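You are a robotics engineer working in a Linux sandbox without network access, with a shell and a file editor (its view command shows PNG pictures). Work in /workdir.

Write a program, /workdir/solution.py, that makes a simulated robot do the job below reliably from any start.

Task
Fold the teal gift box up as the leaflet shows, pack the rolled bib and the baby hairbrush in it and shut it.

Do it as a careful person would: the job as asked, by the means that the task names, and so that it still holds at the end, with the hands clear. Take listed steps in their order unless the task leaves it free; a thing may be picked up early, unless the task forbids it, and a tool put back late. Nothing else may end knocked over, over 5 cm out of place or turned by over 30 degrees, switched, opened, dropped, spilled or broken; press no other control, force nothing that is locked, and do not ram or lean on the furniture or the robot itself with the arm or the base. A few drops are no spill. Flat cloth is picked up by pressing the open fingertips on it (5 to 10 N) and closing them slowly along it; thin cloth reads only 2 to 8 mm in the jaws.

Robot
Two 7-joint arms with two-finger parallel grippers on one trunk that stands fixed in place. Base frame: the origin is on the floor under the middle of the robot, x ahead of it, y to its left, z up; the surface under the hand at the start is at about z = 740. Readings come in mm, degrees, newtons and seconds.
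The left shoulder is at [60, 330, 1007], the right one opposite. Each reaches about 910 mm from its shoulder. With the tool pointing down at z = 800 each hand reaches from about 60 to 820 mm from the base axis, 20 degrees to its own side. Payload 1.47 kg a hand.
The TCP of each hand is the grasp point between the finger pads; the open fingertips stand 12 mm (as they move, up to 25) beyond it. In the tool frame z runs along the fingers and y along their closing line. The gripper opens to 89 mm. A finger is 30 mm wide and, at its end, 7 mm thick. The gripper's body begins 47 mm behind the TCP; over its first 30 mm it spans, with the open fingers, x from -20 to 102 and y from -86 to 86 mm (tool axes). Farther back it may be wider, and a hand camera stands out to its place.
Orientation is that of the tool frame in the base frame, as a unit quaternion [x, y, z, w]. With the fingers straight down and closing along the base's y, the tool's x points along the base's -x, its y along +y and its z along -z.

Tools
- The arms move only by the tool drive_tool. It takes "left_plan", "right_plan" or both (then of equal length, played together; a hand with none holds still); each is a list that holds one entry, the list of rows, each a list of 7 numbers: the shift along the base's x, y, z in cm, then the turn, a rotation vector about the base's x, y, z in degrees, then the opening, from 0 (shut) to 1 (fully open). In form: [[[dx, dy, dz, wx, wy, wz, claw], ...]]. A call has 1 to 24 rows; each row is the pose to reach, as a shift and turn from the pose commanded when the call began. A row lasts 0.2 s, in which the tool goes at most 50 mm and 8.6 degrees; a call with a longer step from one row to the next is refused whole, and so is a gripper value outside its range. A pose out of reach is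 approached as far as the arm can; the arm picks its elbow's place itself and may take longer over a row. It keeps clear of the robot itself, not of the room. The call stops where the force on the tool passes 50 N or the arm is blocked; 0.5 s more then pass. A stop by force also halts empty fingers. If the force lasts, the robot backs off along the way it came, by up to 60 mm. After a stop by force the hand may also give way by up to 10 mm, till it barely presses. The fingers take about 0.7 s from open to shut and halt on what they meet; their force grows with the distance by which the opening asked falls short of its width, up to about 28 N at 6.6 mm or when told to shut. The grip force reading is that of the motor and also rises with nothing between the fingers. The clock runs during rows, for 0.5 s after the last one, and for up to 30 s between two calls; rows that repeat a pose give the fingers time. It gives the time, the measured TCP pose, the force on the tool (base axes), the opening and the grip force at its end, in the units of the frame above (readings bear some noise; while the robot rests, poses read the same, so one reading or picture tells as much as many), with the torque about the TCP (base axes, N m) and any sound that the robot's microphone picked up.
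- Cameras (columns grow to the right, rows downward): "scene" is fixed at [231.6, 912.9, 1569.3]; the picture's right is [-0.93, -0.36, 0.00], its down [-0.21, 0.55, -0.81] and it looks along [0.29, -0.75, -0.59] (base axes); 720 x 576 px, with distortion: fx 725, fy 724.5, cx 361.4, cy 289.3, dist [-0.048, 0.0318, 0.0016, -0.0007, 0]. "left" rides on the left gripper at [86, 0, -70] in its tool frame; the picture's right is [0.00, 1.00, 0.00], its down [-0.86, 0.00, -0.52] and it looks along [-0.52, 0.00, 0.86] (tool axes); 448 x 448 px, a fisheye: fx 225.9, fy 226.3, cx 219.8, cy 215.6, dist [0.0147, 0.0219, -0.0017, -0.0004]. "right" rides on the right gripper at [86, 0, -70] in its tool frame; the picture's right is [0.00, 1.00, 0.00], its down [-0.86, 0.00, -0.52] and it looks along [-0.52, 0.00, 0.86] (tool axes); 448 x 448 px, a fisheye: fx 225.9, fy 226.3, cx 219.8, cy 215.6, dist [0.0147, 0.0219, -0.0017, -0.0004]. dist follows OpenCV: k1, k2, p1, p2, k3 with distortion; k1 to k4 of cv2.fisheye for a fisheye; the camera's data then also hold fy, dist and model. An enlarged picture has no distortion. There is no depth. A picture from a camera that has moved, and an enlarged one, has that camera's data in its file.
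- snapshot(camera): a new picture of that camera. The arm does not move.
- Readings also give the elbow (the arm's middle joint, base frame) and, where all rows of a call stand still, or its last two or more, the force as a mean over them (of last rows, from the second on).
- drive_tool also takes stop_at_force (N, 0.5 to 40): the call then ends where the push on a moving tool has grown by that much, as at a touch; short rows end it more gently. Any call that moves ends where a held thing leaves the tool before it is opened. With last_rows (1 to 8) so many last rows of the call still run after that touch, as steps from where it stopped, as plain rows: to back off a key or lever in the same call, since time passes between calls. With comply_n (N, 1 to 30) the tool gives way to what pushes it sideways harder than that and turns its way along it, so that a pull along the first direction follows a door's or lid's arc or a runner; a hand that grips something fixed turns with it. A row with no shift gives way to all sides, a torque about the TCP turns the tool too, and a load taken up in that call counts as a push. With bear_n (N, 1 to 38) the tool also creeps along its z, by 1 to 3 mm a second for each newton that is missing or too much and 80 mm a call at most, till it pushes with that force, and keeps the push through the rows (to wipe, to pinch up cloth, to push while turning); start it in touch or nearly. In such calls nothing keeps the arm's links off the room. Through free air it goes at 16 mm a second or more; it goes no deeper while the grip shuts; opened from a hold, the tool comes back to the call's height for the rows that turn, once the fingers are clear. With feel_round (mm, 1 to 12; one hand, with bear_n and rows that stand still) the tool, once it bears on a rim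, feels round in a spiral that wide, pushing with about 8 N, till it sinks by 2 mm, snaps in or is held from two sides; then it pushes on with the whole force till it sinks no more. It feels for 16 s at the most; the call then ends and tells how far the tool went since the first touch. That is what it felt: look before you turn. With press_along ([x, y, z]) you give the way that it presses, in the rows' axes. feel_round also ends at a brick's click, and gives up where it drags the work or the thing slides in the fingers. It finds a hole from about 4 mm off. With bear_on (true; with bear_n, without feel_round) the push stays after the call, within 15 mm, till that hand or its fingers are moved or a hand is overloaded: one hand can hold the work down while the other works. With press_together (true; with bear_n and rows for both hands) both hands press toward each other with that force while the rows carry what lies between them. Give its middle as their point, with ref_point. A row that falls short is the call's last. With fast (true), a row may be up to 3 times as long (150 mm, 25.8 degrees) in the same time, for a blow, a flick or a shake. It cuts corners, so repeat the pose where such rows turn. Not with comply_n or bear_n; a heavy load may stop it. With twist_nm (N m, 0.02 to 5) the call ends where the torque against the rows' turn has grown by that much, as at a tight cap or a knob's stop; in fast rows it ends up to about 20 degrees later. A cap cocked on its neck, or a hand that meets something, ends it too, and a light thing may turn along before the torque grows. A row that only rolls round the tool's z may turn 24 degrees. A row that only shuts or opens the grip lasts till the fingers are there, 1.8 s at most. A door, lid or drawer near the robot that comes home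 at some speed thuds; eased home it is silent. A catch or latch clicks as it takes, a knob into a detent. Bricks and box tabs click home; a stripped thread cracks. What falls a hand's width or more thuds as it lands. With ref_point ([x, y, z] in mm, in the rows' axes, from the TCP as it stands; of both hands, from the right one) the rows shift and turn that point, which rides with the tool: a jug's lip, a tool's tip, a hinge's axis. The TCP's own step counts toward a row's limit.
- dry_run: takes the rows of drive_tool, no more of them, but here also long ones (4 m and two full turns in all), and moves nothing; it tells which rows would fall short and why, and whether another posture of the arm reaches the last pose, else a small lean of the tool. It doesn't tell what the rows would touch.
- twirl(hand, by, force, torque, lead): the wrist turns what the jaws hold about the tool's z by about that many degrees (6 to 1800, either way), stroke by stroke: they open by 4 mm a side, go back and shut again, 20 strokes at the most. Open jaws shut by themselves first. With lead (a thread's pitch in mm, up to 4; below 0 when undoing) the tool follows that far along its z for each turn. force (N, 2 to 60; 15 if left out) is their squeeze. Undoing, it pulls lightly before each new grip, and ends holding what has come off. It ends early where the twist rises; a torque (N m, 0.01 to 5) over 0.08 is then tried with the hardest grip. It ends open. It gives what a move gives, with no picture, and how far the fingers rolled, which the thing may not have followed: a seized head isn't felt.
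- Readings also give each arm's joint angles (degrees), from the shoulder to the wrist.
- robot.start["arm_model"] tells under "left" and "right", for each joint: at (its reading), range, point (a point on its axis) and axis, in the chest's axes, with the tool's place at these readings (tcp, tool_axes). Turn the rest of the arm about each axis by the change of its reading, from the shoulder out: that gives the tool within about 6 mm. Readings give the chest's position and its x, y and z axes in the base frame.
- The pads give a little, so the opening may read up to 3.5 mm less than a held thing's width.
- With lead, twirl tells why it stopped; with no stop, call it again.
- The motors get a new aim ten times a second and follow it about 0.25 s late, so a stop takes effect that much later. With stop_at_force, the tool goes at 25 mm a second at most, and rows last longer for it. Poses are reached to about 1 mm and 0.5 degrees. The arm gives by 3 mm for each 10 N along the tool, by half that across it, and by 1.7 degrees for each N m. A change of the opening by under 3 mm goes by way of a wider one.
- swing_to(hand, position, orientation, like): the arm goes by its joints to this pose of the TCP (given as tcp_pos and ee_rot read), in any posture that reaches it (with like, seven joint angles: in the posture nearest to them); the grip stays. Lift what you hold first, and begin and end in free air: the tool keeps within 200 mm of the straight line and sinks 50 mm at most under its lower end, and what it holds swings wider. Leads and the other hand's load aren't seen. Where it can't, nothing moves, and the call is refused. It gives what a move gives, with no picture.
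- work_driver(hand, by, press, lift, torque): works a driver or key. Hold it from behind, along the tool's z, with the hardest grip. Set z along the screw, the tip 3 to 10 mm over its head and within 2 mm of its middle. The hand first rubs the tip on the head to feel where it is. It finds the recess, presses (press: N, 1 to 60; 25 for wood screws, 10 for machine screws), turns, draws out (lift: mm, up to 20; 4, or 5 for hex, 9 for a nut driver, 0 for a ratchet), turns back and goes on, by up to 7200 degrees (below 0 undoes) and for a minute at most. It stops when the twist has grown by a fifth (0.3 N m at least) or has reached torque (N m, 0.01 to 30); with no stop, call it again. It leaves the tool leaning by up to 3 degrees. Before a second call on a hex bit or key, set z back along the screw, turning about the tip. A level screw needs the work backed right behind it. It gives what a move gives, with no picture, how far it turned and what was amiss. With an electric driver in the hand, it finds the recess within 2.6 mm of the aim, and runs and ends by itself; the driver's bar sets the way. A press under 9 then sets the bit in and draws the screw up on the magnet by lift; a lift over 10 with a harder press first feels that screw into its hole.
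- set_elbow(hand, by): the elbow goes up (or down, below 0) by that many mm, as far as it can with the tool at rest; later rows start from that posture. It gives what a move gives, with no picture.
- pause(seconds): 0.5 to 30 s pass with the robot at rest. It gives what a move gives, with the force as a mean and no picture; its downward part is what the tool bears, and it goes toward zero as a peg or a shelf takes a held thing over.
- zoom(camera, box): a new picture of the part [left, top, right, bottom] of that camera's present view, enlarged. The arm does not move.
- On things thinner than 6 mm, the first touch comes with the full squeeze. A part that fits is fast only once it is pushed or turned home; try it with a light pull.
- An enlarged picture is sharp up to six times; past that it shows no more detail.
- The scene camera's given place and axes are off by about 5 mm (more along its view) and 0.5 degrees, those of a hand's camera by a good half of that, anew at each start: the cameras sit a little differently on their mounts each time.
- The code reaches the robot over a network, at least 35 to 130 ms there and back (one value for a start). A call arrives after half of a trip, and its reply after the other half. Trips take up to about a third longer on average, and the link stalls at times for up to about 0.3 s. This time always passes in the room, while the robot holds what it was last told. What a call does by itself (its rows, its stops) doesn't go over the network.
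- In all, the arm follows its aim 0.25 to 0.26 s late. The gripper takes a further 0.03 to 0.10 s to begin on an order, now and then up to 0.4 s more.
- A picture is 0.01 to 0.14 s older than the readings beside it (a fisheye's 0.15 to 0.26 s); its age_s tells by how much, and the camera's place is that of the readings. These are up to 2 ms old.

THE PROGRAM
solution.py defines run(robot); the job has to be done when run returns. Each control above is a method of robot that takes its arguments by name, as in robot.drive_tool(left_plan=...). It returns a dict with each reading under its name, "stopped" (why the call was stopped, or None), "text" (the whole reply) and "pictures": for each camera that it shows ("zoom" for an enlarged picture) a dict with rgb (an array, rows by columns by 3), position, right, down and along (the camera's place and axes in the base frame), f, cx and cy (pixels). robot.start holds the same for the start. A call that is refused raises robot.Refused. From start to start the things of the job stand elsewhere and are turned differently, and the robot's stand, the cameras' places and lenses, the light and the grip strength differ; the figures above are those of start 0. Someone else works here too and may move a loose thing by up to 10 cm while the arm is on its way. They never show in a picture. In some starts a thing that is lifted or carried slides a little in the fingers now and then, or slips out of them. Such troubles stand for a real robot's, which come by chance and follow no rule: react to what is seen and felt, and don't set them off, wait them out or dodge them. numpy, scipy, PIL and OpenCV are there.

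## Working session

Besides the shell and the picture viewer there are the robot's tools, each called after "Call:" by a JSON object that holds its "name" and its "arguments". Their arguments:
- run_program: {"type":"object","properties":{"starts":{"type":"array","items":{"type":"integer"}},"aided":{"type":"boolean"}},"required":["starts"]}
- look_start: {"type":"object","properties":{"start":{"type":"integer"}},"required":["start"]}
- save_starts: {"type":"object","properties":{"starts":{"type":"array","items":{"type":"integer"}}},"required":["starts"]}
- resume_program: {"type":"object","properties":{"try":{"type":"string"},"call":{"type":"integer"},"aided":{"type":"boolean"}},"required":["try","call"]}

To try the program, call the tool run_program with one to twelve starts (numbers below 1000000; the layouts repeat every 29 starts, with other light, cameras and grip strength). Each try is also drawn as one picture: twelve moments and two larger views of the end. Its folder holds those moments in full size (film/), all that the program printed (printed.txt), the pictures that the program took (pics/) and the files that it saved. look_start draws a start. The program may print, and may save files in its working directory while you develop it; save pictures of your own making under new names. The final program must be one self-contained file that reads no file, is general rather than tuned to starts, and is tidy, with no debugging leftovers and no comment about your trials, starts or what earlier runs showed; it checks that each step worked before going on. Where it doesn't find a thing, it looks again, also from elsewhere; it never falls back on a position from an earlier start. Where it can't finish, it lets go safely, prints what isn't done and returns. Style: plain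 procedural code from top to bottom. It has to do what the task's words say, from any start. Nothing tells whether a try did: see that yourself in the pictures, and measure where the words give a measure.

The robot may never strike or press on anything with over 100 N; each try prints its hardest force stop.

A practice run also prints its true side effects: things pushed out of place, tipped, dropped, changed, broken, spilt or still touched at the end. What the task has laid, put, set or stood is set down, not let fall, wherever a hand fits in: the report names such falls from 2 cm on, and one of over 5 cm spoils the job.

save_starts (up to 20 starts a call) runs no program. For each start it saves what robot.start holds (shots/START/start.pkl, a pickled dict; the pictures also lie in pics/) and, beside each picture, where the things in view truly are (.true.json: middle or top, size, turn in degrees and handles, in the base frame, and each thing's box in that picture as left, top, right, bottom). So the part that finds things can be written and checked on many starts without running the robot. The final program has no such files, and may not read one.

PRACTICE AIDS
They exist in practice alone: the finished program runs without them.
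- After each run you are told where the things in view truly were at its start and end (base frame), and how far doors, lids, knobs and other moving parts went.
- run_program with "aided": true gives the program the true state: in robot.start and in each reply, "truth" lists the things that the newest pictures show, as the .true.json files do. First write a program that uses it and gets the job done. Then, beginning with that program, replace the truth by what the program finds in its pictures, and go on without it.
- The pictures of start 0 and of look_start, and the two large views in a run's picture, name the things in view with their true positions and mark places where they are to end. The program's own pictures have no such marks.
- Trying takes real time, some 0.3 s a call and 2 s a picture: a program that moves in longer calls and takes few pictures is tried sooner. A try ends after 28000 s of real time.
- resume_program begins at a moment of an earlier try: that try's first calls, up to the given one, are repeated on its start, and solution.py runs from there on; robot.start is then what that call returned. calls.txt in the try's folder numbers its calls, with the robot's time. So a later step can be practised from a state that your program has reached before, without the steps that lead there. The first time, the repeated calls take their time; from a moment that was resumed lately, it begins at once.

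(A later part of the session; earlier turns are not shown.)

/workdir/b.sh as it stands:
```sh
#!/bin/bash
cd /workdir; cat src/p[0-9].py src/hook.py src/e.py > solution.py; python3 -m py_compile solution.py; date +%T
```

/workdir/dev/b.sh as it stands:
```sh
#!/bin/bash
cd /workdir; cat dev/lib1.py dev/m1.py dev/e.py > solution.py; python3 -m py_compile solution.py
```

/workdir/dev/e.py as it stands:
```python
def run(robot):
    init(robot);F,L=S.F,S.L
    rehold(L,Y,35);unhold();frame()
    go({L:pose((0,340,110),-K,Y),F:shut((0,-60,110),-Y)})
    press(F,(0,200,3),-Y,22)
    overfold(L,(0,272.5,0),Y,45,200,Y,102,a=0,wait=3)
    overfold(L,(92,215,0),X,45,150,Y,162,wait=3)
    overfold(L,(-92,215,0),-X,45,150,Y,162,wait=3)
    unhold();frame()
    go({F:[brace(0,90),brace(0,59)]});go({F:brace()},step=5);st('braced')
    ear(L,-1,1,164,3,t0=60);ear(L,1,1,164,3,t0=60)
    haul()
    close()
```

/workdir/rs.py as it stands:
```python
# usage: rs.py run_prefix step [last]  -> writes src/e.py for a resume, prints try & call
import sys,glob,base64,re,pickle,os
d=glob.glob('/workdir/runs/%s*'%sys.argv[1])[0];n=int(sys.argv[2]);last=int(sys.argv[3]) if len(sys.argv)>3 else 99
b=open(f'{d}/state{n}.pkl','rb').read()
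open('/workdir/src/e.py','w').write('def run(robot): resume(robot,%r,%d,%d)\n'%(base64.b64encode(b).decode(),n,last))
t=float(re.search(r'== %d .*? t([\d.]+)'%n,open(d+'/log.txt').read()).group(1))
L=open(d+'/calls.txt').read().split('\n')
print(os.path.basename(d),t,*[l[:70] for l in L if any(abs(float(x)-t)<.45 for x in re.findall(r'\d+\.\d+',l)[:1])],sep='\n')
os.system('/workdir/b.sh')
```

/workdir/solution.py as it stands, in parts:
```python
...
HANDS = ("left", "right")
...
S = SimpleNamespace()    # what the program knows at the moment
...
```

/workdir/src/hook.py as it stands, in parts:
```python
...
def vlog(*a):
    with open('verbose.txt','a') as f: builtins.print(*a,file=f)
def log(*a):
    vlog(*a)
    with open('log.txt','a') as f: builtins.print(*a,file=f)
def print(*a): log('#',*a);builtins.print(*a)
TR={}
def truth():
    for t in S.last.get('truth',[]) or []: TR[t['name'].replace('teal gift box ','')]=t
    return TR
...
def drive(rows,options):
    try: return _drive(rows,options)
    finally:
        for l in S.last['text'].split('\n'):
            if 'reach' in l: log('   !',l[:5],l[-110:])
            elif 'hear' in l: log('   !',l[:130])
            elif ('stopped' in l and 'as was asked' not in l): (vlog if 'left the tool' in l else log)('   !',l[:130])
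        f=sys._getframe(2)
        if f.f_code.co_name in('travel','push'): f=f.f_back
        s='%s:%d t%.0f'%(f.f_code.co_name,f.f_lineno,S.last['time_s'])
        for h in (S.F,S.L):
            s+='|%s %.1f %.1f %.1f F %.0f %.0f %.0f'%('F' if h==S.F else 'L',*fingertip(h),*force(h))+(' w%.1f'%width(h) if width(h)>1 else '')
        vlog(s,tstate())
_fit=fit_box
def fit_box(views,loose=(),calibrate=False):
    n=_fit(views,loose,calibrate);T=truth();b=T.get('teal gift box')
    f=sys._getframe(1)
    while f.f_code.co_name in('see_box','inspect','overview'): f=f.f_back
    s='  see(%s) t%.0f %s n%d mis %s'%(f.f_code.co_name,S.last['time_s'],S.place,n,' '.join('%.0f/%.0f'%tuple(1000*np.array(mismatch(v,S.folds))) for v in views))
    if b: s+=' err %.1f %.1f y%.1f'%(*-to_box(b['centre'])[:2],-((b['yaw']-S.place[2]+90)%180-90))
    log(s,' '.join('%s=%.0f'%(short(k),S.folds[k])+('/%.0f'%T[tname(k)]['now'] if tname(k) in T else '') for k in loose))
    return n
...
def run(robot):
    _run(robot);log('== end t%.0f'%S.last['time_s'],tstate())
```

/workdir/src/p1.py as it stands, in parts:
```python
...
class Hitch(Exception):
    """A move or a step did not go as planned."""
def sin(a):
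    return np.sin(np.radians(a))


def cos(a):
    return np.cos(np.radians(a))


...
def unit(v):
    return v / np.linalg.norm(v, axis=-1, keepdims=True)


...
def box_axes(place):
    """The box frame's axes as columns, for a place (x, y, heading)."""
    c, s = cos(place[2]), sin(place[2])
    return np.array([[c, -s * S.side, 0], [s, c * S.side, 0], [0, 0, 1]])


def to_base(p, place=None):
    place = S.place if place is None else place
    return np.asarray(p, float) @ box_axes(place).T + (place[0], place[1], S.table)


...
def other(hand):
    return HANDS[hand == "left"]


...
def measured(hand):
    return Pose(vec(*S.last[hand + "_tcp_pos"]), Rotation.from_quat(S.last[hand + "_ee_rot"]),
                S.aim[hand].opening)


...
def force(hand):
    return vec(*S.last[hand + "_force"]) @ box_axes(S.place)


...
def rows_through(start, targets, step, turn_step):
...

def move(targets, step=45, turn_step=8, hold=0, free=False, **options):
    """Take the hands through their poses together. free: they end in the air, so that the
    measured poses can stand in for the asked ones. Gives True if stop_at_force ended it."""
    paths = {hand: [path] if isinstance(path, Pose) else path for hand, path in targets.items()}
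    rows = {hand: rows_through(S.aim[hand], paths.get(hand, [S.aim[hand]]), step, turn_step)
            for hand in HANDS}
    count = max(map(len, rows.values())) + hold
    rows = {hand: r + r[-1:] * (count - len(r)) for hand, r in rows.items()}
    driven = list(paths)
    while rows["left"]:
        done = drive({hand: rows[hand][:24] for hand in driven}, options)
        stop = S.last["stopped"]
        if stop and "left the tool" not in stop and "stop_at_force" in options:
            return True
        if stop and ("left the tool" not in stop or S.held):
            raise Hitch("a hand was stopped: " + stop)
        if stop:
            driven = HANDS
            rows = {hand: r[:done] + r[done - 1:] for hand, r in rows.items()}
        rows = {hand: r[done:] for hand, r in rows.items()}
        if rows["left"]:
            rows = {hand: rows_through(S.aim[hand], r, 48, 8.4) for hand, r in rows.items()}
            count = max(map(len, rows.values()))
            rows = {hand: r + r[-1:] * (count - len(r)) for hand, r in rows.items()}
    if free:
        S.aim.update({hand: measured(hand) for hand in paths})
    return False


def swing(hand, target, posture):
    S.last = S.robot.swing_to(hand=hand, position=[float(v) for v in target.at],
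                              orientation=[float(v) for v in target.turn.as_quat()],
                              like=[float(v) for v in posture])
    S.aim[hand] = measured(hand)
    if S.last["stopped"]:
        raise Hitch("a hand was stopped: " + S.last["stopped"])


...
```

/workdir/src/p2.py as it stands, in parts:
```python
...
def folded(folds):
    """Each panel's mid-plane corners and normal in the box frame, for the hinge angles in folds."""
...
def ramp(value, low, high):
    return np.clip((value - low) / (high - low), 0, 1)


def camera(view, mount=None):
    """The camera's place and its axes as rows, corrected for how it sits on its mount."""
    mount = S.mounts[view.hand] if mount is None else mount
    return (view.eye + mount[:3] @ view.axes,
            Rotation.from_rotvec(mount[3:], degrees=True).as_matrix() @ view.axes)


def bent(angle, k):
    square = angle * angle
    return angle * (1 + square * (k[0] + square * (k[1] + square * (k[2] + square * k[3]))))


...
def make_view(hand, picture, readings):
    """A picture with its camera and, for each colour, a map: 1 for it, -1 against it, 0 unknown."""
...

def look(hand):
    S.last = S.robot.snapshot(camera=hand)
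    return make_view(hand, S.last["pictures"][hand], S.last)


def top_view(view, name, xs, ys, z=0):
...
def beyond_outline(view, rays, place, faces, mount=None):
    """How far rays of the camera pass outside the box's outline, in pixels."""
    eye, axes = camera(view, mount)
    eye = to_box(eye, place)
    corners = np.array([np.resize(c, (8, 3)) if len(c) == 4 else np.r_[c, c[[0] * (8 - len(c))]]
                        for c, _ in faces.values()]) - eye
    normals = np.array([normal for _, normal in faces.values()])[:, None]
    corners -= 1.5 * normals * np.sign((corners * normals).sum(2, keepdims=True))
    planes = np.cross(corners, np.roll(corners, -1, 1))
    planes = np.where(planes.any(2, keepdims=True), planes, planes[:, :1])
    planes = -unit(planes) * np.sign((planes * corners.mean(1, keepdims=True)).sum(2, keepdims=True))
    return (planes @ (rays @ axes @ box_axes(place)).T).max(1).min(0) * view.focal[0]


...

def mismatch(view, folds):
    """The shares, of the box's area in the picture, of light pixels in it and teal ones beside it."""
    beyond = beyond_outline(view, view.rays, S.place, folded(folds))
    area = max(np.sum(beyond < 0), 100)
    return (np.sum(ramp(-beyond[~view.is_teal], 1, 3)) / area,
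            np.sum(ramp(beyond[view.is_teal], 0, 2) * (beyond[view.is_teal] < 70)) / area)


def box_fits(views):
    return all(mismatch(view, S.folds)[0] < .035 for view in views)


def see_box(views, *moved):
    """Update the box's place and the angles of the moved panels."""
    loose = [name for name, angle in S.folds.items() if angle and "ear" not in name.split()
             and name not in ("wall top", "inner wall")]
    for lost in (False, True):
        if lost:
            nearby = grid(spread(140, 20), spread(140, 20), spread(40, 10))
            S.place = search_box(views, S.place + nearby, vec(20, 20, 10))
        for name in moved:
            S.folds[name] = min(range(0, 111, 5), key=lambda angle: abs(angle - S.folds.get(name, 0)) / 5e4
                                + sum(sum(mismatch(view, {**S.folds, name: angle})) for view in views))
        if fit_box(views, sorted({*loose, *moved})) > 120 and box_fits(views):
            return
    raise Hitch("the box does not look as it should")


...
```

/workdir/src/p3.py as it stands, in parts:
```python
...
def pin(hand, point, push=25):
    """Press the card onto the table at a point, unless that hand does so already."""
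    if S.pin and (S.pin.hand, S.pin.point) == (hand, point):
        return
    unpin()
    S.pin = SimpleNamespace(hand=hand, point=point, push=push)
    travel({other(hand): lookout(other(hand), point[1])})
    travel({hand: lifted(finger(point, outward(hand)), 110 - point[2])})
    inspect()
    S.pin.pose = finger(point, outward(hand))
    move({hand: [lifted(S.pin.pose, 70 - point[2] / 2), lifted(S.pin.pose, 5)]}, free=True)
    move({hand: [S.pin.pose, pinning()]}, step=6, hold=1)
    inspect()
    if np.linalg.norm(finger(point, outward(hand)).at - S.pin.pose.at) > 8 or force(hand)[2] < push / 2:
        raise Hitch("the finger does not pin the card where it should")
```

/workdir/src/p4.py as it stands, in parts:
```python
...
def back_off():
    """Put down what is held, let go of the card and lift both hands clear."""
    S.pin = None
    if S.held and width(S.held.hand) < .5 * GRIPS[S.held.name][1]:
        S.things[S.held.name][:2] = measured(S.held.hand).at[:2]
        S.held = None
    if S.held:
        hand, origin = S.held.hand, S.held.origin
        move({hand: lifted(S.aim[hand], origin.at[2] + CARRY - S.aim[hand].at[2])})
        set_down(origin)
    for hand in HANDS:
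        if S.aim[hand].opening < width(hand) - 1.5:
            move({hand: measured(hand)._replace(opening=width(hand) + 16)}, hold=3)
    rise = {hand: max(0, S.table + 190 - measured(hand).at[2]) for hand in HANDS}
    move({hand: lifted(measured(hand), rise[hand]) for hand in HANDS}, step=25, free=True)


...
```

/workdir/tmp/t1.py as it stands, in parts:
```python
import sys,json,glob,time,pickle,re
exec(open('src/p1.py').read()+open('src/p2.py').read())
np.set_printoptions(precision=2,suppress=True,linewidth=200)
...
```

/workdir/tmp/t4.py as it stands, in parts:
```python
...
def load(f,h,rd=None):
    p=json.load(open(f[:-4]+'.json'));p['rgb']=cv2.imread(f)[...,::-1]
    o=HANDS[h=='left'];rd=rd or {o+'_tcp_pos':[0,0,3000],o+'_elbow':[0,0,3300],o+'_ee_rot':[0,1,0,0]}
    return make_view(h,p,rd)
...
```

Call:
{"name": "run_program", "arguments": {"starts": [0], "aided": true}}

```text
start 0: the program crashed; ended at 5 s after 5 calls; force stops 0; side effects: none; picture: runs/050_start0/film.png
truly, at the start (base frame, mm): teal gift box middle [609.0, -131.0, 741.0], turned -7.0 degrees; rolled bib middle [717.0, 280.0, 753.0], turned 29.0 degrees; teal gift box inside top [609.0, -130.0, 743.0], turned -7.0 degrees; baby hairbrush middle [629.0, -412.0, 752.0], turned 24.0 degrees; teal gift box left front ear middle [475.0, -218.0, 741.0], turned to -0.0 degrees (shut 90.0, open 0.0); teal gift box inner wall middle [590.0, -293.0, 741.0], turned to -0.0 degrees (shut 90.0, open 0.0); teal gift box wall top middle [593.0, -264.0, 741.0], turned to -0.0 degrees (shut 90.0, open 0.0); teal gift box front wall middle [597.0, -234.0, 741.0], turned to -0.0 degrees (shut 90.0, open 0.0); teal gift box left lid wing middle [522.0, 85.0, 741.0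], turned to 0.0 degrees (shut 90.0, open 0.0); teal gift box left back ear middle [499.0, -15.0, 741.0], turned to 0.0 degrees (shut 90.0, open 0.0); teal gift box left side middle [487.0, -117.0, 741.0], turned to 0.0 degrees (shut 90.0, open 0.0); teal gift box lid middle [633.0, 68.0, 741.0], turned to 0.0 degrees (shut 90.0, open 0.0); thumb nut middle [525.0, -560.0, 748.0], turned 90.0 degrees; teal gift box back wall middle [622.0, -29.0, 741.0], turned to -0.0 degrees (shut 90.0, open 0.0); teal gift box right front ear middle [719.0, -248.0, 741.0], turned to -0.0 degrees (shut 90.0, open 0.0); teal gift box lid flap middle [644.0, 161.0, 741.0], turned to 0.0 degrees (shut 90.0, open 0.0)
truly, at the end (base frame, mm): teal gift box middle [609.0, -131.0, 741.0], turned -7.0 degrees; rolled bib middle [717.0, 280.0, 753.0], turned 29.0 degrees; teal gift box inside top [609.0, -130.0, 743.0], turned -7.0 degrees; baby hairbrush middle [629.0, -412.0, 752.0], turned 24.0 degrees; teal gift box left front ear middle [475.0, -218.0, 741.0], turned to -0.0 degrees (shut 90.0, open 0.0); teal gift box front wall middle [597.0, -234.0, 741.0], turned to -0.0 degrees (shut 90.0, open 0.0); teal gift box wall top middle [593.0, -264.0, 741.0], turned to -0.0 degrees (shut 90.0, open 0.0); teal gift box inner wall middle [590.0, -293.0, 741.0], turned to -0.0 degrees (shut 90.0, open 0.0); teal gift box left side middle [487.0, -117.0, 741.0], turned to 0.0 degrees (shut 90.0, open 0.0); teal gift box lid flap middle [644.0, 161.0, 741.0], turned to 0.0 degrees (shut 90.0, open 0.0); teal gift box left lid wing middle [522.0, 85.0, 741.0], turned to 0.0 degrees (shut 90.0, open 0.0); teal gift box lid middle [633.0, 68.0, 741.0], turned to 0.0 degrees (shut 90.0,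 open 0.0); teal gift box right front ear middle [719.0, -248.0, 741.0], turned to -0.0 degrees (shut 90.0, open 0.0); teal gift box left back ear middle [499.0, -15.0, 741.0], turned to 0.0 degrees (shut 90.0, open 0.0); teal gift box back wall middle [622.0, -29.0, 741.0], turned to -0.0 degrees (shut 90.0, open 0.0); teal gift box right side middle [731.0, -146.0, 741.0], turned to 0.0 degrees (shut 90.0, open 0.0)
truly, parts that move: teal gift box left front ear turns from 90 (shut) to 0 (open) degrees: -0 at the start, -0 to -0 on the way, -0 at the end; teal gift box inner wall turns from 90 (shut) to 0 (open) degrees: -0 at the start, -0 to -0 on the way, -0 at the end; teal gift box wall top turns from 90 (shut) to 0 (open) degrees: -0 at the start, -0 to -0 on the way, -0 at the end; teal gift box front wall turns from 90 (shut) to 0 (open) degrees: -0 at the start, -0 to -0 on the way, -0 at the end; teal gift box left lid wing turns from 90 (shut) to 0 (open) degrees: 0 at the start, 0 to 0 on the way, 0 at the end; teal gift box left back ear turns from 90 (shut) to 0 (open) degrees: 0 at the start, 0 to 0 on the way, 0 at the end; teal gift box left side turns from 90 (shut) to 0 (open) degrees: 0 at the start, 0 to 0 on the way, 0 at the end; teal gift box lid turns from 90 (shut) to 0 (open) degrees: 0 at the start, 0 to 0 on the way, 0 at the end
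Not done: find the blank, the bib and the hairbrush; bring the blank within reach; fold the far side up; fold the near side up; turn the far front ear in; turn the near front ear in; turn the far back ear in; turn the near back ear in; crease the top of the front wall; fold the front wall up and lock it; fold the lid's flap; fold the lid's far wing; fold the lid's near wing; pack the bib; pack the hairbrush; raise the back wall; shut the lid
Traceback (most recent call last):
  File "solution.py", line 1408, in run
    _run(robot);log('== end t%.0f'%S.last['time_s'],tstate())
                                   ~~~~~~^^^^^^^^^^
KeyError: 'time_s'
```

```bash
cd /workdir; cat runs/050_start0/log.txt | cut -c1-190 | head -120
```

```text
== 0 find the blank, the bib and the hairbrush t0.0 |box 609 -131 1 y-7.0 t0 
Traceback (most recent call last):
  File "solution.py", line 1396, in attempt
    try: return _att(what,step,arguments)
                ~~~~^^^^^^^^^^^^^^^^^^^^^
  File "solution.py", line 1296, in attempt
    step(*arguments)
    ~~~~^^^^^^^^^^^^
  File "solution.py", line 680, in survey
    views += [look(hand) for hand in HANDS]
              ~~~~^^^^^^
  File "solution.py", line 454, in look
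    return make_view(hand, S.last["pictures"][hand], S.last)
  File "solution.py", line 418, in make_view
    clear = clear_pixels(view, rays, arm_balls(other(hand), readings))
                                     ~~~~~~~~~^^^^^^^^^^^^^^^^^^^^^^^
  File "solution.py", line 401, in arm_balls
    tcp, elbow = vec(*readings[hand + "_tcp_pos"]), vec(*readings[hand + "_elbow"])
                      ~~~~~~~~^^^^^^^^^^^^^^^^^^^
KeyError: 'right_tcp_pos'

# Not done: find the blank, the bib and the hairbrush; bring the blank within reach; fold the far side up; fold the near side up; turn the far front ear in; turn the near front ear in; turn 
```

```bash
cd /workdir; python3 - <<'E'
s=open('src/p2.py').read()
s=s.replace('''    S.last = S.robot.snapshot(camera=hand)
    return make_view(hand, S.last["pictures"][hand], S.last)''','''    return make_view(hand, S.robot.snapshot(camera=hand)["pictures"][hand], S.last)''')
open('src/p2.py','w').write(s)
s=open('src/hook.py').read()
s=s.replace("_fit=fit_box","""def look(hand):
    r=S.robot.snapshot(camera=hand);S.last['truth']=r.get('truth',[]);truth()
    S.npic=getattr(S,'npic',0)+1
    return make_view(hand,r['pictures'][hand],S.last)
_fit=fit_box""")
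open('src/hook.py','w').write(s)
E
cat > dev/mock.py <<'E'
import os,sys,json,glob,pickle
os.makedirs('/workdir/tmp/mock',exist_ok=True);os.chdir('/workdir/tmp/mock');os.system('rm -f *.txt')
exec(open('/workdir/solution.py').read())
st=pickle.load(open('/workdir/shots/2/start.pkl','rb'))
class R:
    class Refused(Exception): pass
    start=st
    def __init__(s): s.r=dict(st);s.r['text']='';s.r['stopped']=None;s.n=0;s.pics=['000_left','000_right','005_left','006_right']
    def out(s): s.r['time_s']+=1;return dict(s.r)
    def drive_tool(s,**k):
        for h in HANDS:
            if h+'_plan' in k:
                P=np.array(k[h+'_plan'][0]);assert len(P)<=24 and np.isfinite(P).all()
                Q=np.r_[np.zeros((1,7)),P];assert np.linalg.norm(np.diff(Q[:,:3],axis=0),axis=1).max()<=5
                Rr=Rotation.from_rotvec(Q[:,3:6],degrees=True);assert (Rr[1:]*Rr[:-1].inv()).magnitude().max()<np.radians(8.6)
                s.r[h+'_tcp_pos']=list(s.r[h+'_tcp_pos']+P[-1,:3]*10);s.r[h+'_ee_rot']=list((Rr[-1]*Rotation.from_quat(s.r[h+'_ee_rot'])).as_quat())
                s.r[h+'_grip_width']=max(P[-1,6]*88.6,{'bib':47,'brush':16}.get(getattr(S,'cur',0),3))
                s.r[h+'_force']=[0,0,15]
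        s.r['text']='click';return s.out()
    def swing_to(s,hand,position,orientation,like): s.r[hand+'_tcp_pos']=position;s.r[hand+'_ee_rot']=orientation;return s.out()
    def pause(s,seconds): return s.out()
    def snapshot(s,camera):
        f='/workdir/runs/048_start2/pics/'+s.pics[s.n if s.n<4 else 2+(camera=='right')];s.n+=1
        p=json.load(open(f+'.json'));p['rgb']=cv2.imread(f+'.png')[...,::-1];return {'pictures':{camera:p}}
_sb=see_box;cnt=[0]
def see_box(views,*moved):
    cnt[0]+=1
    if cnt[0]<3: _sb(views,*moved,'flap')
    for m in moved: S.folds[m]=90
_ft2=find_thing
def find_thing(name,views,near=None):
    S.cur=name if near is not None else 0
    return (S.things[name].copy(),.9) if name in S.things else _ft2(name,views,near)
r=R();run(r);print(r.n,r.r['time_s'])
E
./b.sh; time python3 dev/mock.py; grep -v '^==\|find' tmp/mock/log.txt | cut -c1-200 | head -40
```

```text
23:13:45
The box is folded, packed and shut.
46 248.0
  see(survey) t7 [ 584.5 -207.1    8.6] n2900 mis 0/35 2/33 0/0 3/9 
  see(survey) t7 [ 584.5 -207.1    8.6] n2900 mis 0/35 2/33 0/0 3/9 
  see(arrange) t8 [ 584.4 -207.1    8.6] n1578 mis 0/0 3/9 f=-1
  choose [ 556. -180.    0.] [] edge 379.0 0.0 687
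  see(slide_blank) t9 [ 584.4 -207.1    8.6] n1578 mis 0/0 3/9 f=-1
  choose [ 556. -180.    0.] [] edge 379.0 0.0 687
# The box is folded, packed and shut.
# 46 248.0
real	0m5.738s
user	0m6.671s
sys	0m0.377s
```

Call:
{"name": "run_program", "arguments": {"starts": [0], "aided": true}}

```text
start 0: the program ran to its end; ended at 203 s after 121 calls; force stops 0; side effects: none; picture: runs/051_start0/film.png
truly, at the start (base frame, mm): teal gift box middle [609.0, -131.0, 741.0], turned -7.0 degrees; rolled bib middle [717.0, 280.0, 753.0], turned 29.0 degrees; teal gift box inside top [609.0, -130.0, 743.0], turned -7.0 degrees; baby hairbrush middle [629.0, -412.0, 752.0], turned 24.0 degrees; teal gift box left front ear middle [475.0, -218.0, 741.0], turned to -0.0 degrees (shut 90.0, open 0.0); teal gift box inner wall middle [590.0, -293.0, 741.0], turned to -0.0 degrees (shut 90.0, open 0.0); teal gift box wall top middle [593.0, -264.0, 741.0], turned to -0.0 degrees (shut 90.0, open 0.0); teal gift box front wall middle [597.0, -234.0, 741.0], turned to -0.0 degrees (shut 90.0, open 0.0); teal gift box left lid wing middle [522.0, 85.0, 741.0], turned to 0.0 degrees (shut 90.0, open 0.0); teal gift box left back ear middle [499.0, -15.0, 741.0], turned to 0.0 degrees (shut 90.0, open 0.0); teal gift box left side middle [487.0, -117.0, 741.0], turned to 0.0 degrees (shut 90.0, open 0.0); teal gift box lid middle [633.0, 68.0, 741.0], turned to 0.0 degrees (shut 90.0, open 0.0); thumb nut middle [525.0, -560.0, 748.0], turned 90.0 degrees; teal gift box back wall middle [622.0, -29.0, 741.0], turned to -0.0 degrees (shut 90.0, open 0.0); teal gift box right front ear middle [719.0, -248.0, 741.0], turned to -0.0 degrees (shut 90.0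, open 0.0); teal gift box lid flap middle [644.0, 161.0, 741.0], turned to 0.0 degrees (shut 90.0, open 0.0)
truly, at the end (base frame, mm): teal gift box middle [545.0, -117.0, 742.0], turned -1.0 degrees; rolled bib middle [717.0, 280.0, 753.0], turned 29.0 degrees; teal gift box inside top [545.0, -115.0, 743.0], turned -1.0 degrees; baby hairbrush middle [629.0, -412.0, 752.0], turned 24.0 degrees; teal gift box left side middle [446.0, -115.0, 768.0], turned to 84.0 degrees (shut 90.0, open 0.0); teal gift box right side middle [649.0, -118.0, 767.0], turned to 75.3 degrees (shut 90.0, open 0.0); teal gift box right front ear middle [619.0, -193.0, 775.0], turned to 84.7 degrees (shut 90.0, open 0.0); teal gift box back wall middle [547.0, -13.0, 742.0], turned to 0.0 degrees (shut 90.0, open 0.0); teal gift box right back ear middle [650.0, -15.0, 767.0], turned to -0.3 degrees (shut 90.0, open 0.0); teal gift box left back ear middle [444.0, -13.0, 768.0], turned to -6.8 degrees (shut 90.0, open 0.0); teal gift box front wall middle [544.0, -220.0, 742.0], turned to 0.0 degrees (shut 90.0, open 0.0); teal gift box left front ear middle [441.0, -218.0, 767.0], turned to -6.8 degrees (shut 90.0, open 0.0); teal gift box wall top middle [544.0, -250.0, 742.0], turned to -0.0 degrees (shut 90.0, open 0.0); teal gift box inner wall middle [543.0, -279.0, 742.0], turned to 0.0 degrees (shut 90.0, open 0.0); teal gift box lid middle [548.0, 85.0, 742.0], turned to -0.0 degrees (shut 90.0, open 0.0); teal gift box right lid wing middle [660.0, 87.0, 742.0], turned to 0.1 degrees (shut 90.0, open 0.0)
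truly, parts that move: teal gift box left front ear turns from 90 (shut) to 0 (open) degrees: -0 at the start, -19.6 to -0 on the way, -6.8 at the end; teal gift box inner wall turns from 90 (shut) to 0 (open) degrees: -0 at the start, -0 to 0.1 on the way, 0 at the end; teal gift box wall top turns from 90 (shut) to 0 (open) degrees: -0 at the start, -0.1 to -0 on the way, -0 at the end; teal gift box front wall turns from 90 (shut) to 0 (open) degrees: -0 at the start, -0 to 0.1 on the way, 0 at the end; teal gift box left lid wing turns from 90 (shut) to 0 (open) degrees: 0 at the start, 0 to 0.1 on the way, 0.1 at the end; teal gift box left back ear turns from 90 (shut) to 0 (open) degrees: 0 at the start, -19.6 to 0.1 on the way, -6.8 at the end; teal gift box left side turns from 90 (shut) to 0 (open) degrees: 0 at the start, 0 to 143.3 on the way, 84 at the end; teal gift box lid turns from 90 (shut) to 0 (open) degrees: 0 at the start, -0.1 to 0 on the way, -0 at the end
Could not fold the near side up: a hand was stopped: stopped in row 5 (left hand): the arm was blocked; the commanded pose is now the measured one
Could not turn the far front ear in: the far front ear still stands out
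Could not turn the far front ear in: the far front ear still stands out
Could not turn the far front ear in: the far front ear still stands out
Could not turn the far front ear in: the far front ear still stands out
Not done: turn the far front ear in; turn the near front ear in; turn the far back ear in; turn the near back ear in; crease the top of the front wall; fold the front wall up and lock it; fold the lid's flap; fold the lid's far wing; fold the lid's near wing; pack the bib; pack the hairbrush; raise the back wall; shut the lid
```

```bash
cd /workdir; cat runs/051_start0/log.txt | cut -c1-190 | head -130
```

```text
== 0 find the blank, the bib and the hairbrush t0.0 |box 609 -131 1 y-7.0 t0 
  see(survey) t14 [ 609.2 -130.8   -7. ] n3154 mis 0/62 4/45 0/0 3/0 err 0.2 0.2 y0.0 
  see(survey) t14 [ 609.2 -130.8   -7. ] n3154 mis 0/62 4/45 0/0 3/0 err 0.2 0.2 y0.0 
  find bib [717.2 283.5  28.3] 0.94 err [0.2 3.5] -1
  find brush [ 630.6 -407.3  202.2] 0.87 err [1.6 4.7] -2
== 1 bring the blank within reach t14.3 |box -0 -0 1 y-0.0 t0 
  see(arrange) t20 [ 609.8 -131.4   -7.1] n1578 mis 0/57 4/71 err 0.8 -0.3 y-0.1 
  find bib [720.4 269.6  28. ] 0.47 err [  3.4 -10.4] -1
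  find brush [ 726.2 -545.7  342. ] 0.51 err [  97.2 -133.7] -42
  choose [ 550. -130.    0.] [] edge 432.0 0.0 625
  see(slide_blank) t23 [ 609.7 -132.5   -7. ] n908 mis 0/53 0/81 err 0.9 -1.4 y0.0 
  see(arrange) t32 [ 560.1 -128.9   -0.6] n1434 mis 0/27 5/37 err 0.1 0.1 y0.4 
  find bib [719.5 269.4  30.2] 0.53 err [  2.5 -10.6] 1
  find brush [ 727.7 -536.2   -6. ] 0.51 err [  98.7 -124.2] -30
  choose [ 560.1 -128.9   -0.6] [] edge 432.0 0.0 625
== 2 fold the far side up t31.5 |box -0 -0 1 y-0.4 t0 
  see(pin) t36 [ 560.2 -128.3   -0.7] n722 mis 4/29 err 0.2 0.7 y0.3 
  see(pin) t40 [ 560.3 -128.4   -0.7] n706 mis 6/34 err 0.3 0.6 y0.3 
  see(fold_panel) t72 [ 559.9 -128.4   -0.7] n562 mis 6/3 err -0.1 0.6 y0.3 fs=83/83
== 3 fold the near side up t72.1 |box 0 -1 1 y-0.3 t0 fs=83
   ! stopped in row 5 (left hand): the arm was blocked; the commanded pose is now the measured one
# Could not fold the near side up: a hand was stopped: stopped in row 5 (left hand): the arm was blocked; the commanded pose is now the measured one
  see(pin) t83 [ 561.6 -128.5   -0.3] n606 mis 5/4 err 0.5 0.5 y-0.3 fs=83/83
  see(pin) t88 [ 561.8 -128.3   -0.2] n572 mis 4/4 err 0.8 0.7 y-0.2 fs=83/83
  see(fold_panel) t118 [ 562.  -128.4   -0.1] n450 mis 6/6 err 0.0 0.6 y-0.1 fs=83/83 ns=85/84
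== 4 turn the far front ear in t117.8 |box -0 -1 1 y0.1 t0 ns=84 nfe=-7 nbe=-7 fs=83
  see(fold_ear) t130 [ 562.9 -128.    -0.1] n446 mis 22/11 err 0.9 1.0 y-0.1 ffe=1/81 fs=79/79 ns=84/84
# Could not turn the far front ear in: the far front ear still stands out
  see(pin) t136 [ 558.5 -125.3   -0.4] n458 mis 21/3 err 0.5 0.7 y-0.4 fs=79/79 ns=85/84
  see(pin) t141 [ 558.1 -125.5   -0.4] n456 mis 25/8 err 0.1 0.5 y-0.4 fs=79/79 ns=85/84
  see(fold_ear) t154 [ 558.7 -125.5   -0.3] n426 mis 26/8 err 0.7 0.5 y-0.3 ffe=1/83 fs=78/78 ns=85/84
# Could not turn the far front ear in: the far front ear still stands out
  see(pin) t161 [ 554.  -122.3   -0.5] n466 mis 21/2 err 1.0 -0.3 y-0.5 fs=78/78 ns=84/84
  see(pin) t165 [ 553.7 -122.5   -0.4] n414 mis 26/2 err 0.7 0.5 y-0.4 fs=78/78 ns=80/84
  see(fold_ear) t178 [ 553.4 -122.2   -0.5] n408 mis 27/3 err 0.4 0.8 y-0.5 ffe=0/84 fs=76/76 ns=79/84
# Could not turn the far front ear in: the far front ear still stands out
  see(pin) t184 [ 549.6 -119.8   -0.6] n454 mis 25/1 err 0.6 0.2 y0.4 fs=77/76 ns=77/84
  see(pin) t188 [ 549.5 -119.5   -0.6] n436 mis 27/2 err 0.5 0.5 y0.4 fs=77/76 ns=84/84
  see(fold_ear) t201 [ 548.8 -119.2   -0.5] n420 mis 27/2 err -0.2 0.8 y0.5 ffe=2/85 fs=76/75 ns=85/84
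# Could not turn the far front ear in: the far front ear still stands out
# Not done: turn the far front ear in; turn the near front ear in; turn the far back ear in; turn the near back ear in; crease the top of the front wall; fold the front wall up and lock it; 
== end t204 |box -4 2 2 y-0.5 t0 ns=84 nfe=-7 nbe=-7 fs=75 ffe=85
```

```bash
cd /workdir; grep -n -B4 -A3 'was blocked' runs/051_start0/verbose.txt | head -12 | cut -c1-200; ls runs/051_start0/pics | grep png | tr '\n' ' '; cat > dev/ov.py <<'E'
# overlay: ov.py run state pic folds-dict
import sys,os,json,glob,pickle
exec(''.join(open(f'/workdir/src/p{i}.py').read() for i in (1,2,3,4)))
def load(f):
    h=f.split('_')[-1][:-4];p=json.load(open(f[:-4]+'.json'));p['rgb']=cv2.imread(f)[...,::-1]
    o=other(h);return make_view(h,p,{o+'_tcp_pos':[0,0,3000],o+'_elbow':[0,0,3300],o+'_ee_rot':[0,1,0,0]}),p['rgb'][...,::-1]
def state(d,n): vars(S).update(pickle.load(open(f'{d}/state{n}.pkl','rb'))[1])
def pix(v,P):
    e,A=camera(v);p=(P-e)@A.T;r=np.hypot(p[:,0],p[:,1]);return p[:,:2]*(bent(np.arctan2(r,p[:,2]),v.dist)/r)[:,None]*v.focal+v.centre
def draw(v,im,k=2):
    im=cv2.resize(im,None,fx=k,fy=k,interpolation=cv2.INTER_CUBIC)
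    for c,_ in folded(S.folds).values():
        P=np.vstack([np.linspace(a,b,8) for a,b in zip(c,np.roll(c,-1,0))])
        cv2.polylines(im,[((pix(v,to_base(P))+.5)*k*8).astype(np.int32)],True,(0,0,255),1,cv2.LINE_AA,3)
    return im
if __name__=='__main__':
    d=glob.glob('/workdir/runs/%s*'%sys.argv[1])[0];state(d,sys.argv[2]);out=[]
    if len(sys.argv)>4: S.folds.update(eval(sys.argv[4]))
    for n in sys.argv[3].split(','):
        v,im=load(glob.glob(f'{d}/pics/{n}_*.png')[0]);out.append(draw(v,im)[:700])
    cv2.imwrite('/workdir/tmp/a.png',np.hstack(out))
E
```

```text
43-inspect:919 t72|F 0.7 -69.6 220.9 F 1 0 -0|L -0.5 5.6 9.0 F -1 -1 22 |box -0 -1 1 y-0.3 t0 fs=83
44-  see(fold_panel) t72 [ 559.9 -128.4   -0.7] n562 mis 6/3 err -0.1 0.6 y0.3 fs=83/83
45-== 3 fold the near side up t72.1 |box 0 -1 1 y-0.3 t0 fs=83
46-lift_edge:965 t74|F -164.8 -6.1 7.5 F 0 -0 -0|L -0.1 5.6 9.0 F -1 -0 24 |box 0 -1 1 y-0.3 t0 fs=83
47:   ! stopped in row 5 (left hand): the arm was blocked; the commanded pose is now the measured one
48-lift_edge:967 t76|F -154.9 -5.3 3.7 F 0 0 0|L 1.0 5.7 9.7 F 1 1 2 |box 1 -1 1 y0.7 t0 fs=83
49:# Could not fold the near side up: a hand was stopped: stopped in row 5 (left hand): the arm was blocked; the commanded pose is now the measured one
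50-back_off:1289 t78|F -155.7 -5.6 167.3 F -0 -0 -0|L 0.8 6.4 166.4 F -0 -0 -1 |box 1 -1 1 y0.7 t0 fs=83
51-pin:939 t81|F -1.0 -68.4 221.2 F -0 1 1|L 0.9 5.3 167.5 F 0 -0 0 |box 1 -1 1 y0.7 t0 fs=83
52-pin:940 t82|F -0.4 -68.8 220.1 F 1 -0 0|L -0.4 4.8 116.8 F 0 -0 0 |box 1 -1 1 y0.7 t0 fs=83
000_left.png 000_right.png 000_scene.png 006_left.png 007_right.png 012_left.png 013_right.png 016_left.png 017_right.png 019_left.png 020_right.png 028_left.png 029_right.png 033_right.png 038_right.png 055_right.png 064_right.png 069_right.png 086_right.png 093_right.png 099_right.png 104_right.png 111_right.png 117_right.png 121_right.png 129_right.png 134_right.png 139_right.png 146_right.png 
```

```bash
cd /workdir; python3 dev/ov.py 051 4 086,093 "{'far front ear':80,'far side':80}"; sed -n 46,52p runs/051_start0/calls.txt | cut -c1-200; sed -n '28,42p' runs/051_start0/verbose.txt | cut -c1-150
```

```text
46 74.3 s drive_tool
47 76.4 s drive_tool
48 78.3 s drive_tool
49 80.7 s drive_tool
50 81.9 s drive_tool
51 82.9 s drive_tool
52 82.9 s snapshot
  see(pin) t36 [ 560.2 -128.3   -0.7] n722 mis 4/29 err 0.2 0.7 y0.3 
pin:943 t38|F -0.5 -69.4 220.3 F -0 0 -0|L -2.2 5.8 12.8 F 0 0 -1 |box -0 -1 1 y-0.3 t0 
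pin:944 t40|F -0.8 -69.2 220.5 F 1 1 -1|L -0.4 5.3 9.1 F 0 -1 23 |box -0 -1 1 y-0.3 t0 
inspect:919 t40|F -0.1 -68.8 220.7 F -1 1 -0|L -0.3 5.4 9.1 F 1 0 22 |box -0 -1 1 y-0.3 t0 
  see(pin) t40 [ 560.3 -128.4   -0.7] n706 mis 6/34 err 0.3 0.6 y0.3 
lift_edge:965 t43|F 164.5 -6.0 8.1 F 0 1 0|L -0.4 5.4 9.1 F 1 -0 22 |box -0 -1 1 y-0.3 t0 
lift_edge:967 t45|F 155.3 -6.2 5.1 F 2 1 3|L -0.4 5.4 9.1 F 1 -0 22 |box -0 -1 1 y-0.3 t0 
lift_edge:969 t46|F 154.8 -6.3 5.0 F 7 -1 5|L -0.4 5.3 9.1 F -6 1 22 |box -0 -1 1 y-0.3 t0 
lift_edge:971 t48|F 153.6 -6.3 5.4 F 16 -0 3|L -0.5 5.4 8.9 F -11 0 22 |box -0 -1 1 y-0.3 t0 
lift_edge:981 t51|F 145.8 -6.1 29.5 F 14 -2 3|L -0.5 5.4 9.0 F -10 1 22 |box -0 -1 1 y-0.3 t0 fs=28
lift_edge:981 t53|F 136.3 -6.3 42.7 F 12 -1 8|L -0.4 5.3 9.0 F -10 1 23 |box -0 -1 1 y-0.3 t0 fs=47
lift_edge:985 t56|F 169.3 -5.1 8.8 F 0 -1 1|L -0.6 5.6 9.0 F -1 0 23 |box -0 -1 1 y-0.3 t0 fs=20
fold_panel:1011 t58|F 136.1 -6.2 37.1 F 4 1 -1|L -0.6 5.6 9.0 F -1 -0 23 |box -0 -1 1 y-0.3 t0 fs=61
fold_panel:1012 t61|F 70.4 -6.7 32.5 F 3 -1 8|L -0.6 5.6 9.0 F -2 1 22 |box -0 -1 1 y-0.3 t0 fs=139 ffe=-9 fbe=-9
fold_panel:1015 t70|F 132.8 -7.0 103.8 F -0 1 -1|L -0.6 5.6 9.0 F -1 -0 24 |box -0 -1 1 y-0.3 t0 fs=83
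```

View /workdir/tmp/a.png

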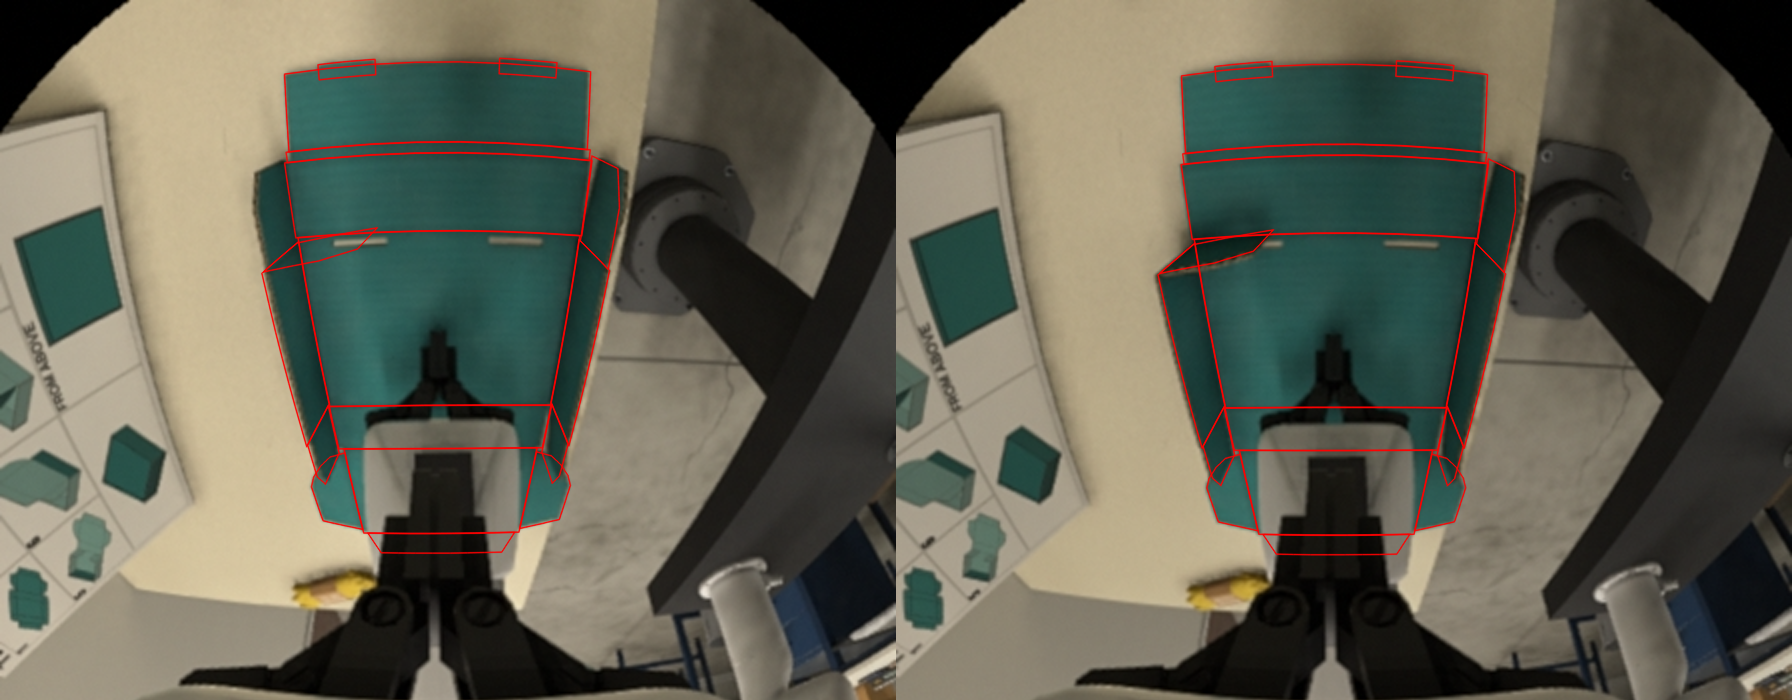

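```bash
cd /workdir; python3 - <<'E'
s=open('src/p2.py').read()
a=s.index('def mismatch');b=s.index('def see_box')
s=s[:a]+'''def mismatch(view, folds):
    """Counts of pixels: light ones inside the box's outline, teal ones outside it, and all inside."""
    beyond = beyond_outline(view, view.rays, S.place, folded(folds))
    return ramp(-beyond[~view.is_teal], 1, 3).sum(), ramp(beyond[view.is_teal], 0, 2).sum(), np.sum(beyond < 0)


def box_fits(views):
    return all(light < 10 + .035 * area for light, _, area in (mismatch(view, S.folds) for view in views))


'''+s[b:]
s=s.replace('''abs(angle - S.folds.get(name, 0)) / 5e4
                                + sum(sum(mismatch(view, {**S.folds, name: angle})) for view in views))''','''abs(angle - S.folds.get(name, 0)) / 10
                                + sum(sum(mismatch(view, {**S.folds, name: angle})[:2]) for view in views))''')
s=s.replace('''    return (planes @ (rays @ axes @ box_axes(place)).T).max(1).min(0) * view.focal[0]''','''    middles = unit(corners.mean(1))
    spans = np.arccos((unit(corners) * middles[:, None]).sum(2).min(1, keepdims=True))
    rays = (rays @ axes @ box_axes(place)).T
    past_corners = (np.cos(spans) - middles @ rays) / np.sin(spans)
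    return np.maximum((planes @ rays).max(1), past_corners).min(0) * view.focal[0]''')
open('src/p2.py','w').write(s)
s=open('src/p1.py').read()
a=s.index('def move(');b=s.index('def swing')
s=s[:a]+'''def move(targets, step=45, turn_step=8, hold=0, free=False, **options):
    """Take the hands through their poses together. free: they end in the air, so that the
    measured poses can stand in for the asked ones. Gives True if stop_at_force ended it.
    A stop makes both hands give way; after a harmless one both take up their work again."""
    paths = {hand: [path] if isinstance(path, Pose) else path for hand, path in targets.items()}
    rows = {hand: rows_through(S.aim[hand], paths.get(hand, [S.aim[hand]]), step, turn_step)
            for hand in HANDS}
    driven, stops = list(paths), 0
    while rows["left"]:
        count = max(map(len, rows.values())) + hold
        rows, hold = {hand: r + r[-1:] * (count - len(r)) for hand, r in rows.items()}, 0
        done = drive({hand: rows[hand][:24] for hand in driven}, options)
        stop = S.last["stopped"]
        if stop:
            lost_touch = "left the tool" in stop
            if "stop_at_force" in options and not lost_touch:
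                return True
            pin_stalled = S.pin and f"({S.pin.hand} hand): the arm was blocked" in stop
            if S.held or not (lost_touch or pin_stalled) or stops == 4:
                raise Hitch("a hand was " + stop)
            driven, done, stops = HANDS, done - 1, stops + 1
        rows = {hand: rows_through(S.aim[hand], r[done:], 48, 8.4) for hand, r in rows.items()}
    if free:
        S.aim.update({hand: measured(hand) for hand in paths})
    return False


'''+s[b:]
s=s.replace('raise Hitch("a hand was stopped: " + S.last["stopped"])','raise Hitch("a swing was stopped: " + S.last["stopped"])')
open('src/p1.py','w').write(s)
s=open('src/p4.py').read()
s=s.replace('''lift both hands clear."""
    S.pin = None
''','''lift both hands clear."""
    if S.pin and force(S.pin.hand)[2] > 8:
        move({S.pin.hand: S.pin.pose}, step=8)
    S.pin = None
''')
open('src/p4.py','w').write(s)
s=open('src/p3.py').read()
s=s.replace('S.pin = SimpleNamespace(hand=hand, point=point, push=push)','S.pin = SimpleNamespace(hand=hand, point=point, push=push, pose=None)')
open('src/p3.py','w').write(s)
s=open('src/hook.py').read()
s=s.replace("'%.0f/%.0f'%tuple(1000*np.array(mismatch(v,S.folds)))","'%.0f/%.0f'%tuple(mismatch(v,S.folds)[::2])")
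s=s.replace("        f=sys._getframe(2)\n","        if 'blocked' in S.last['text']: vlog(S.last['text'])\n        f=sys._getframe(2)\n")
s=s.replace("def print(*a): log('#',*a);builtins.print(*a)","def print(*a): log('#',*a)")
open('src/hook.py','w').write(s)
E
sed -i 's/if S.pin and force(S.pin.hand)\[2\] > 8:/if S.pin and S.pin.pose and force(S.pin.hand)[2] > 8:/' src/p4.py; ./b.sh; python3 dev/mock.py; tail -3 tmp/mock/log.txt; python3 rs.py 051 4
```

```text
23:17:55
# The box is folded, packed and shut.
== end t248 
# 46 248.0
23:18:02
051_start0
117.8
68 117.8 s drive_tool
69 117.8 s snapshot
```

Call:
{"name": "resume_program", "arguments": {"try": "051_start0", "call": 69, "aided": true}}

```text
start 0: the program ran to its end; ended at 477 s after 222 calls; force stops 0; side effects: none; picture: runs/052_start0/film.png
truly, at the start (base frame, mm): teal gift box middle [609.0, -131.0, 741.0], turned -7.0 degrees; rolled bib middle [717.0, 280.0, 753.0], turned 29.0 degrees; teal gift box inside top [609.0, -130.0, 743.0], turned -7.0 degrees; baby hairbrush middle [629.0, -412.0, 752.0], turned 24.0 degrees; teal gift box left front ear middle [475.0, -218.0, 741.0], turned to -0.0 degrees (shut 90.0, open 0.0); teal gift box inner wall middle [590.0, -293.0, 741.0], turned to -0.0 degrees (shut 90.0, open 0.0); teal gift box wall top middle [593.0, -264.0, 741.0], turned to -0.0 degrees (shut 90.0, open 0.0); teal gift box front wall middle [597.0, -234.0, 741.0], turned to -0.0 degrees (shut 90.0, open 0.0); teal gift box left lid wing middle [522.0, 85.0, 741.0], turned to 0.0 degrees (shut 90.0, open 0.0); teal gift box left back ear middle [499.0, -15.0, 741.0], turned to 0.0 degrees (shut 90.0, open 0.0); teal gift box left side middle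 [487.0, -117.0, 741.0], turned to 0.0 degrees (shut 90.0, open 0.0); teal gift box lid middle [633.0, 68.0, 741.0], turned to 0.0 degrees (shut 90.0, open 0.0); thumb nut middle [525.0, -560.0, 748.0], turned 90.0 degrees; teal gift box back wall middle [622.0, -29.0, 741.0], turned to -0.0 degrees (shut 90.0, open 0.0); teal gift box right front ear middle [719.0, -248.0, 741.0], turned to -0.0 degrees (shut 90.0, open 0.0); teal gift box lid flap middle [644.0, 161.0, 741.0], turned to 0.0 degrees (shut 90.0, open 0.0)
truly, at the end (base frame, mm): teal gift box middle [552.0, -121.0, 741.0], turned 0.0 degrees; rolled bib middle [558.0, -92.0, 756.0], turned -2.0 degrees; teal gift box inside top [552.0, -119.0, 743.0], turned 0.0 degrees; baby hairbrush middle [546.0, -147.0, 755.0], turned 1.0 degrees; teal gift box wall top middle [552.0, -194.0, 795.0], turned to 83.7 degrees (shut 90.0, open 0.0); teal gift box inner wall middle [552.0, -191.0, 769.0], turned to 95.5 degrees (shut 90.0, open 0.0); teal gift box front wall middle [552.0, -198.0, 768.0], turned to 89.5 degrees (shut 90.0, open 0.0); teal gift box right side middle [649.0, -121.0, 768.0], turned to 88.9 degrees (shut 90.0, open 0.0); teal gift box left side middle [455.0, -121.0, 768.0], turned to 89.1 degrees (shut 90.0, open 0.0); teal gift box right back ear middle [620.0, -42.0, 769.0], turned to 80.1 degrees (shut 90.0, open 0.0); teal gift box left back ear middle [483.0, -43.0, 768.0], turned to 80.7 degrees (shut 90.0, open 0.0); teal gift box back wall middle [551.0, -18.0, 742.0], turned to 0.0 degrees (shut 90.0, open 0.0); teal gift box right lid wing middle [642.0, 84.0, 762.0], turned to 93.4 degrees (shut 90.0, open 0.0); teal gift box lid middle [551.0, 80.0, 742.0], turned to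 -0.0 degrees (shut 90.0, open 0.0); teal gift box left lid wing middle [460.0, 84.0, 762.0], turned to 90.7 degrees (shut 90.0, open 0.0); teal gift box lid flap middle [551.0, 164.0, 760.0], turned to 58.0 degrees (shut 90.0, open 0.0)
truly, parts that move: teal gift box left front ear turns from 90 (shut) to 0 (open) degrees: -0 at the start, -19.6 to 143.4 on the way, 89.6 at the end; teal gift box inner wall turns from 90 (shut) to 0 (open) degrees: -0 at the start, -0 to 108.2 on the way, 95.5 at the end; teal gift box wall top turns from 90 (shut) to 0 (open) degrees: -0 at the start, -0.1 to 147.7 on the way, 83.7 at the end; teal gift box front wall turns from 90 (shut) to 0 (open) degrees: -0 at the start, -0.1 to 89.9 on the way, 89.5 at the end; teal gift box left lid wing turns from 90 (shut) to 0 (open) degrees: 0 at the start, 0 to 158.3 on the way, 90.7 at the end; teal gift box left back ear turns from 90 (shut) to 0 (open) degrees: 0 at the start, -19.6 to 143.6 on the way, 80.7 at the end; teal gift box left side turns from 90 (shut) to 0 (open) degrees: 0 at the start, 0 to 143.3 on the way, 89.1 at the end; teal gift box lid turns from 90 (shut) to 0 (open) degrees: 0 at the start, -0.2 to 0.1 on the way, -0 at the end
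```

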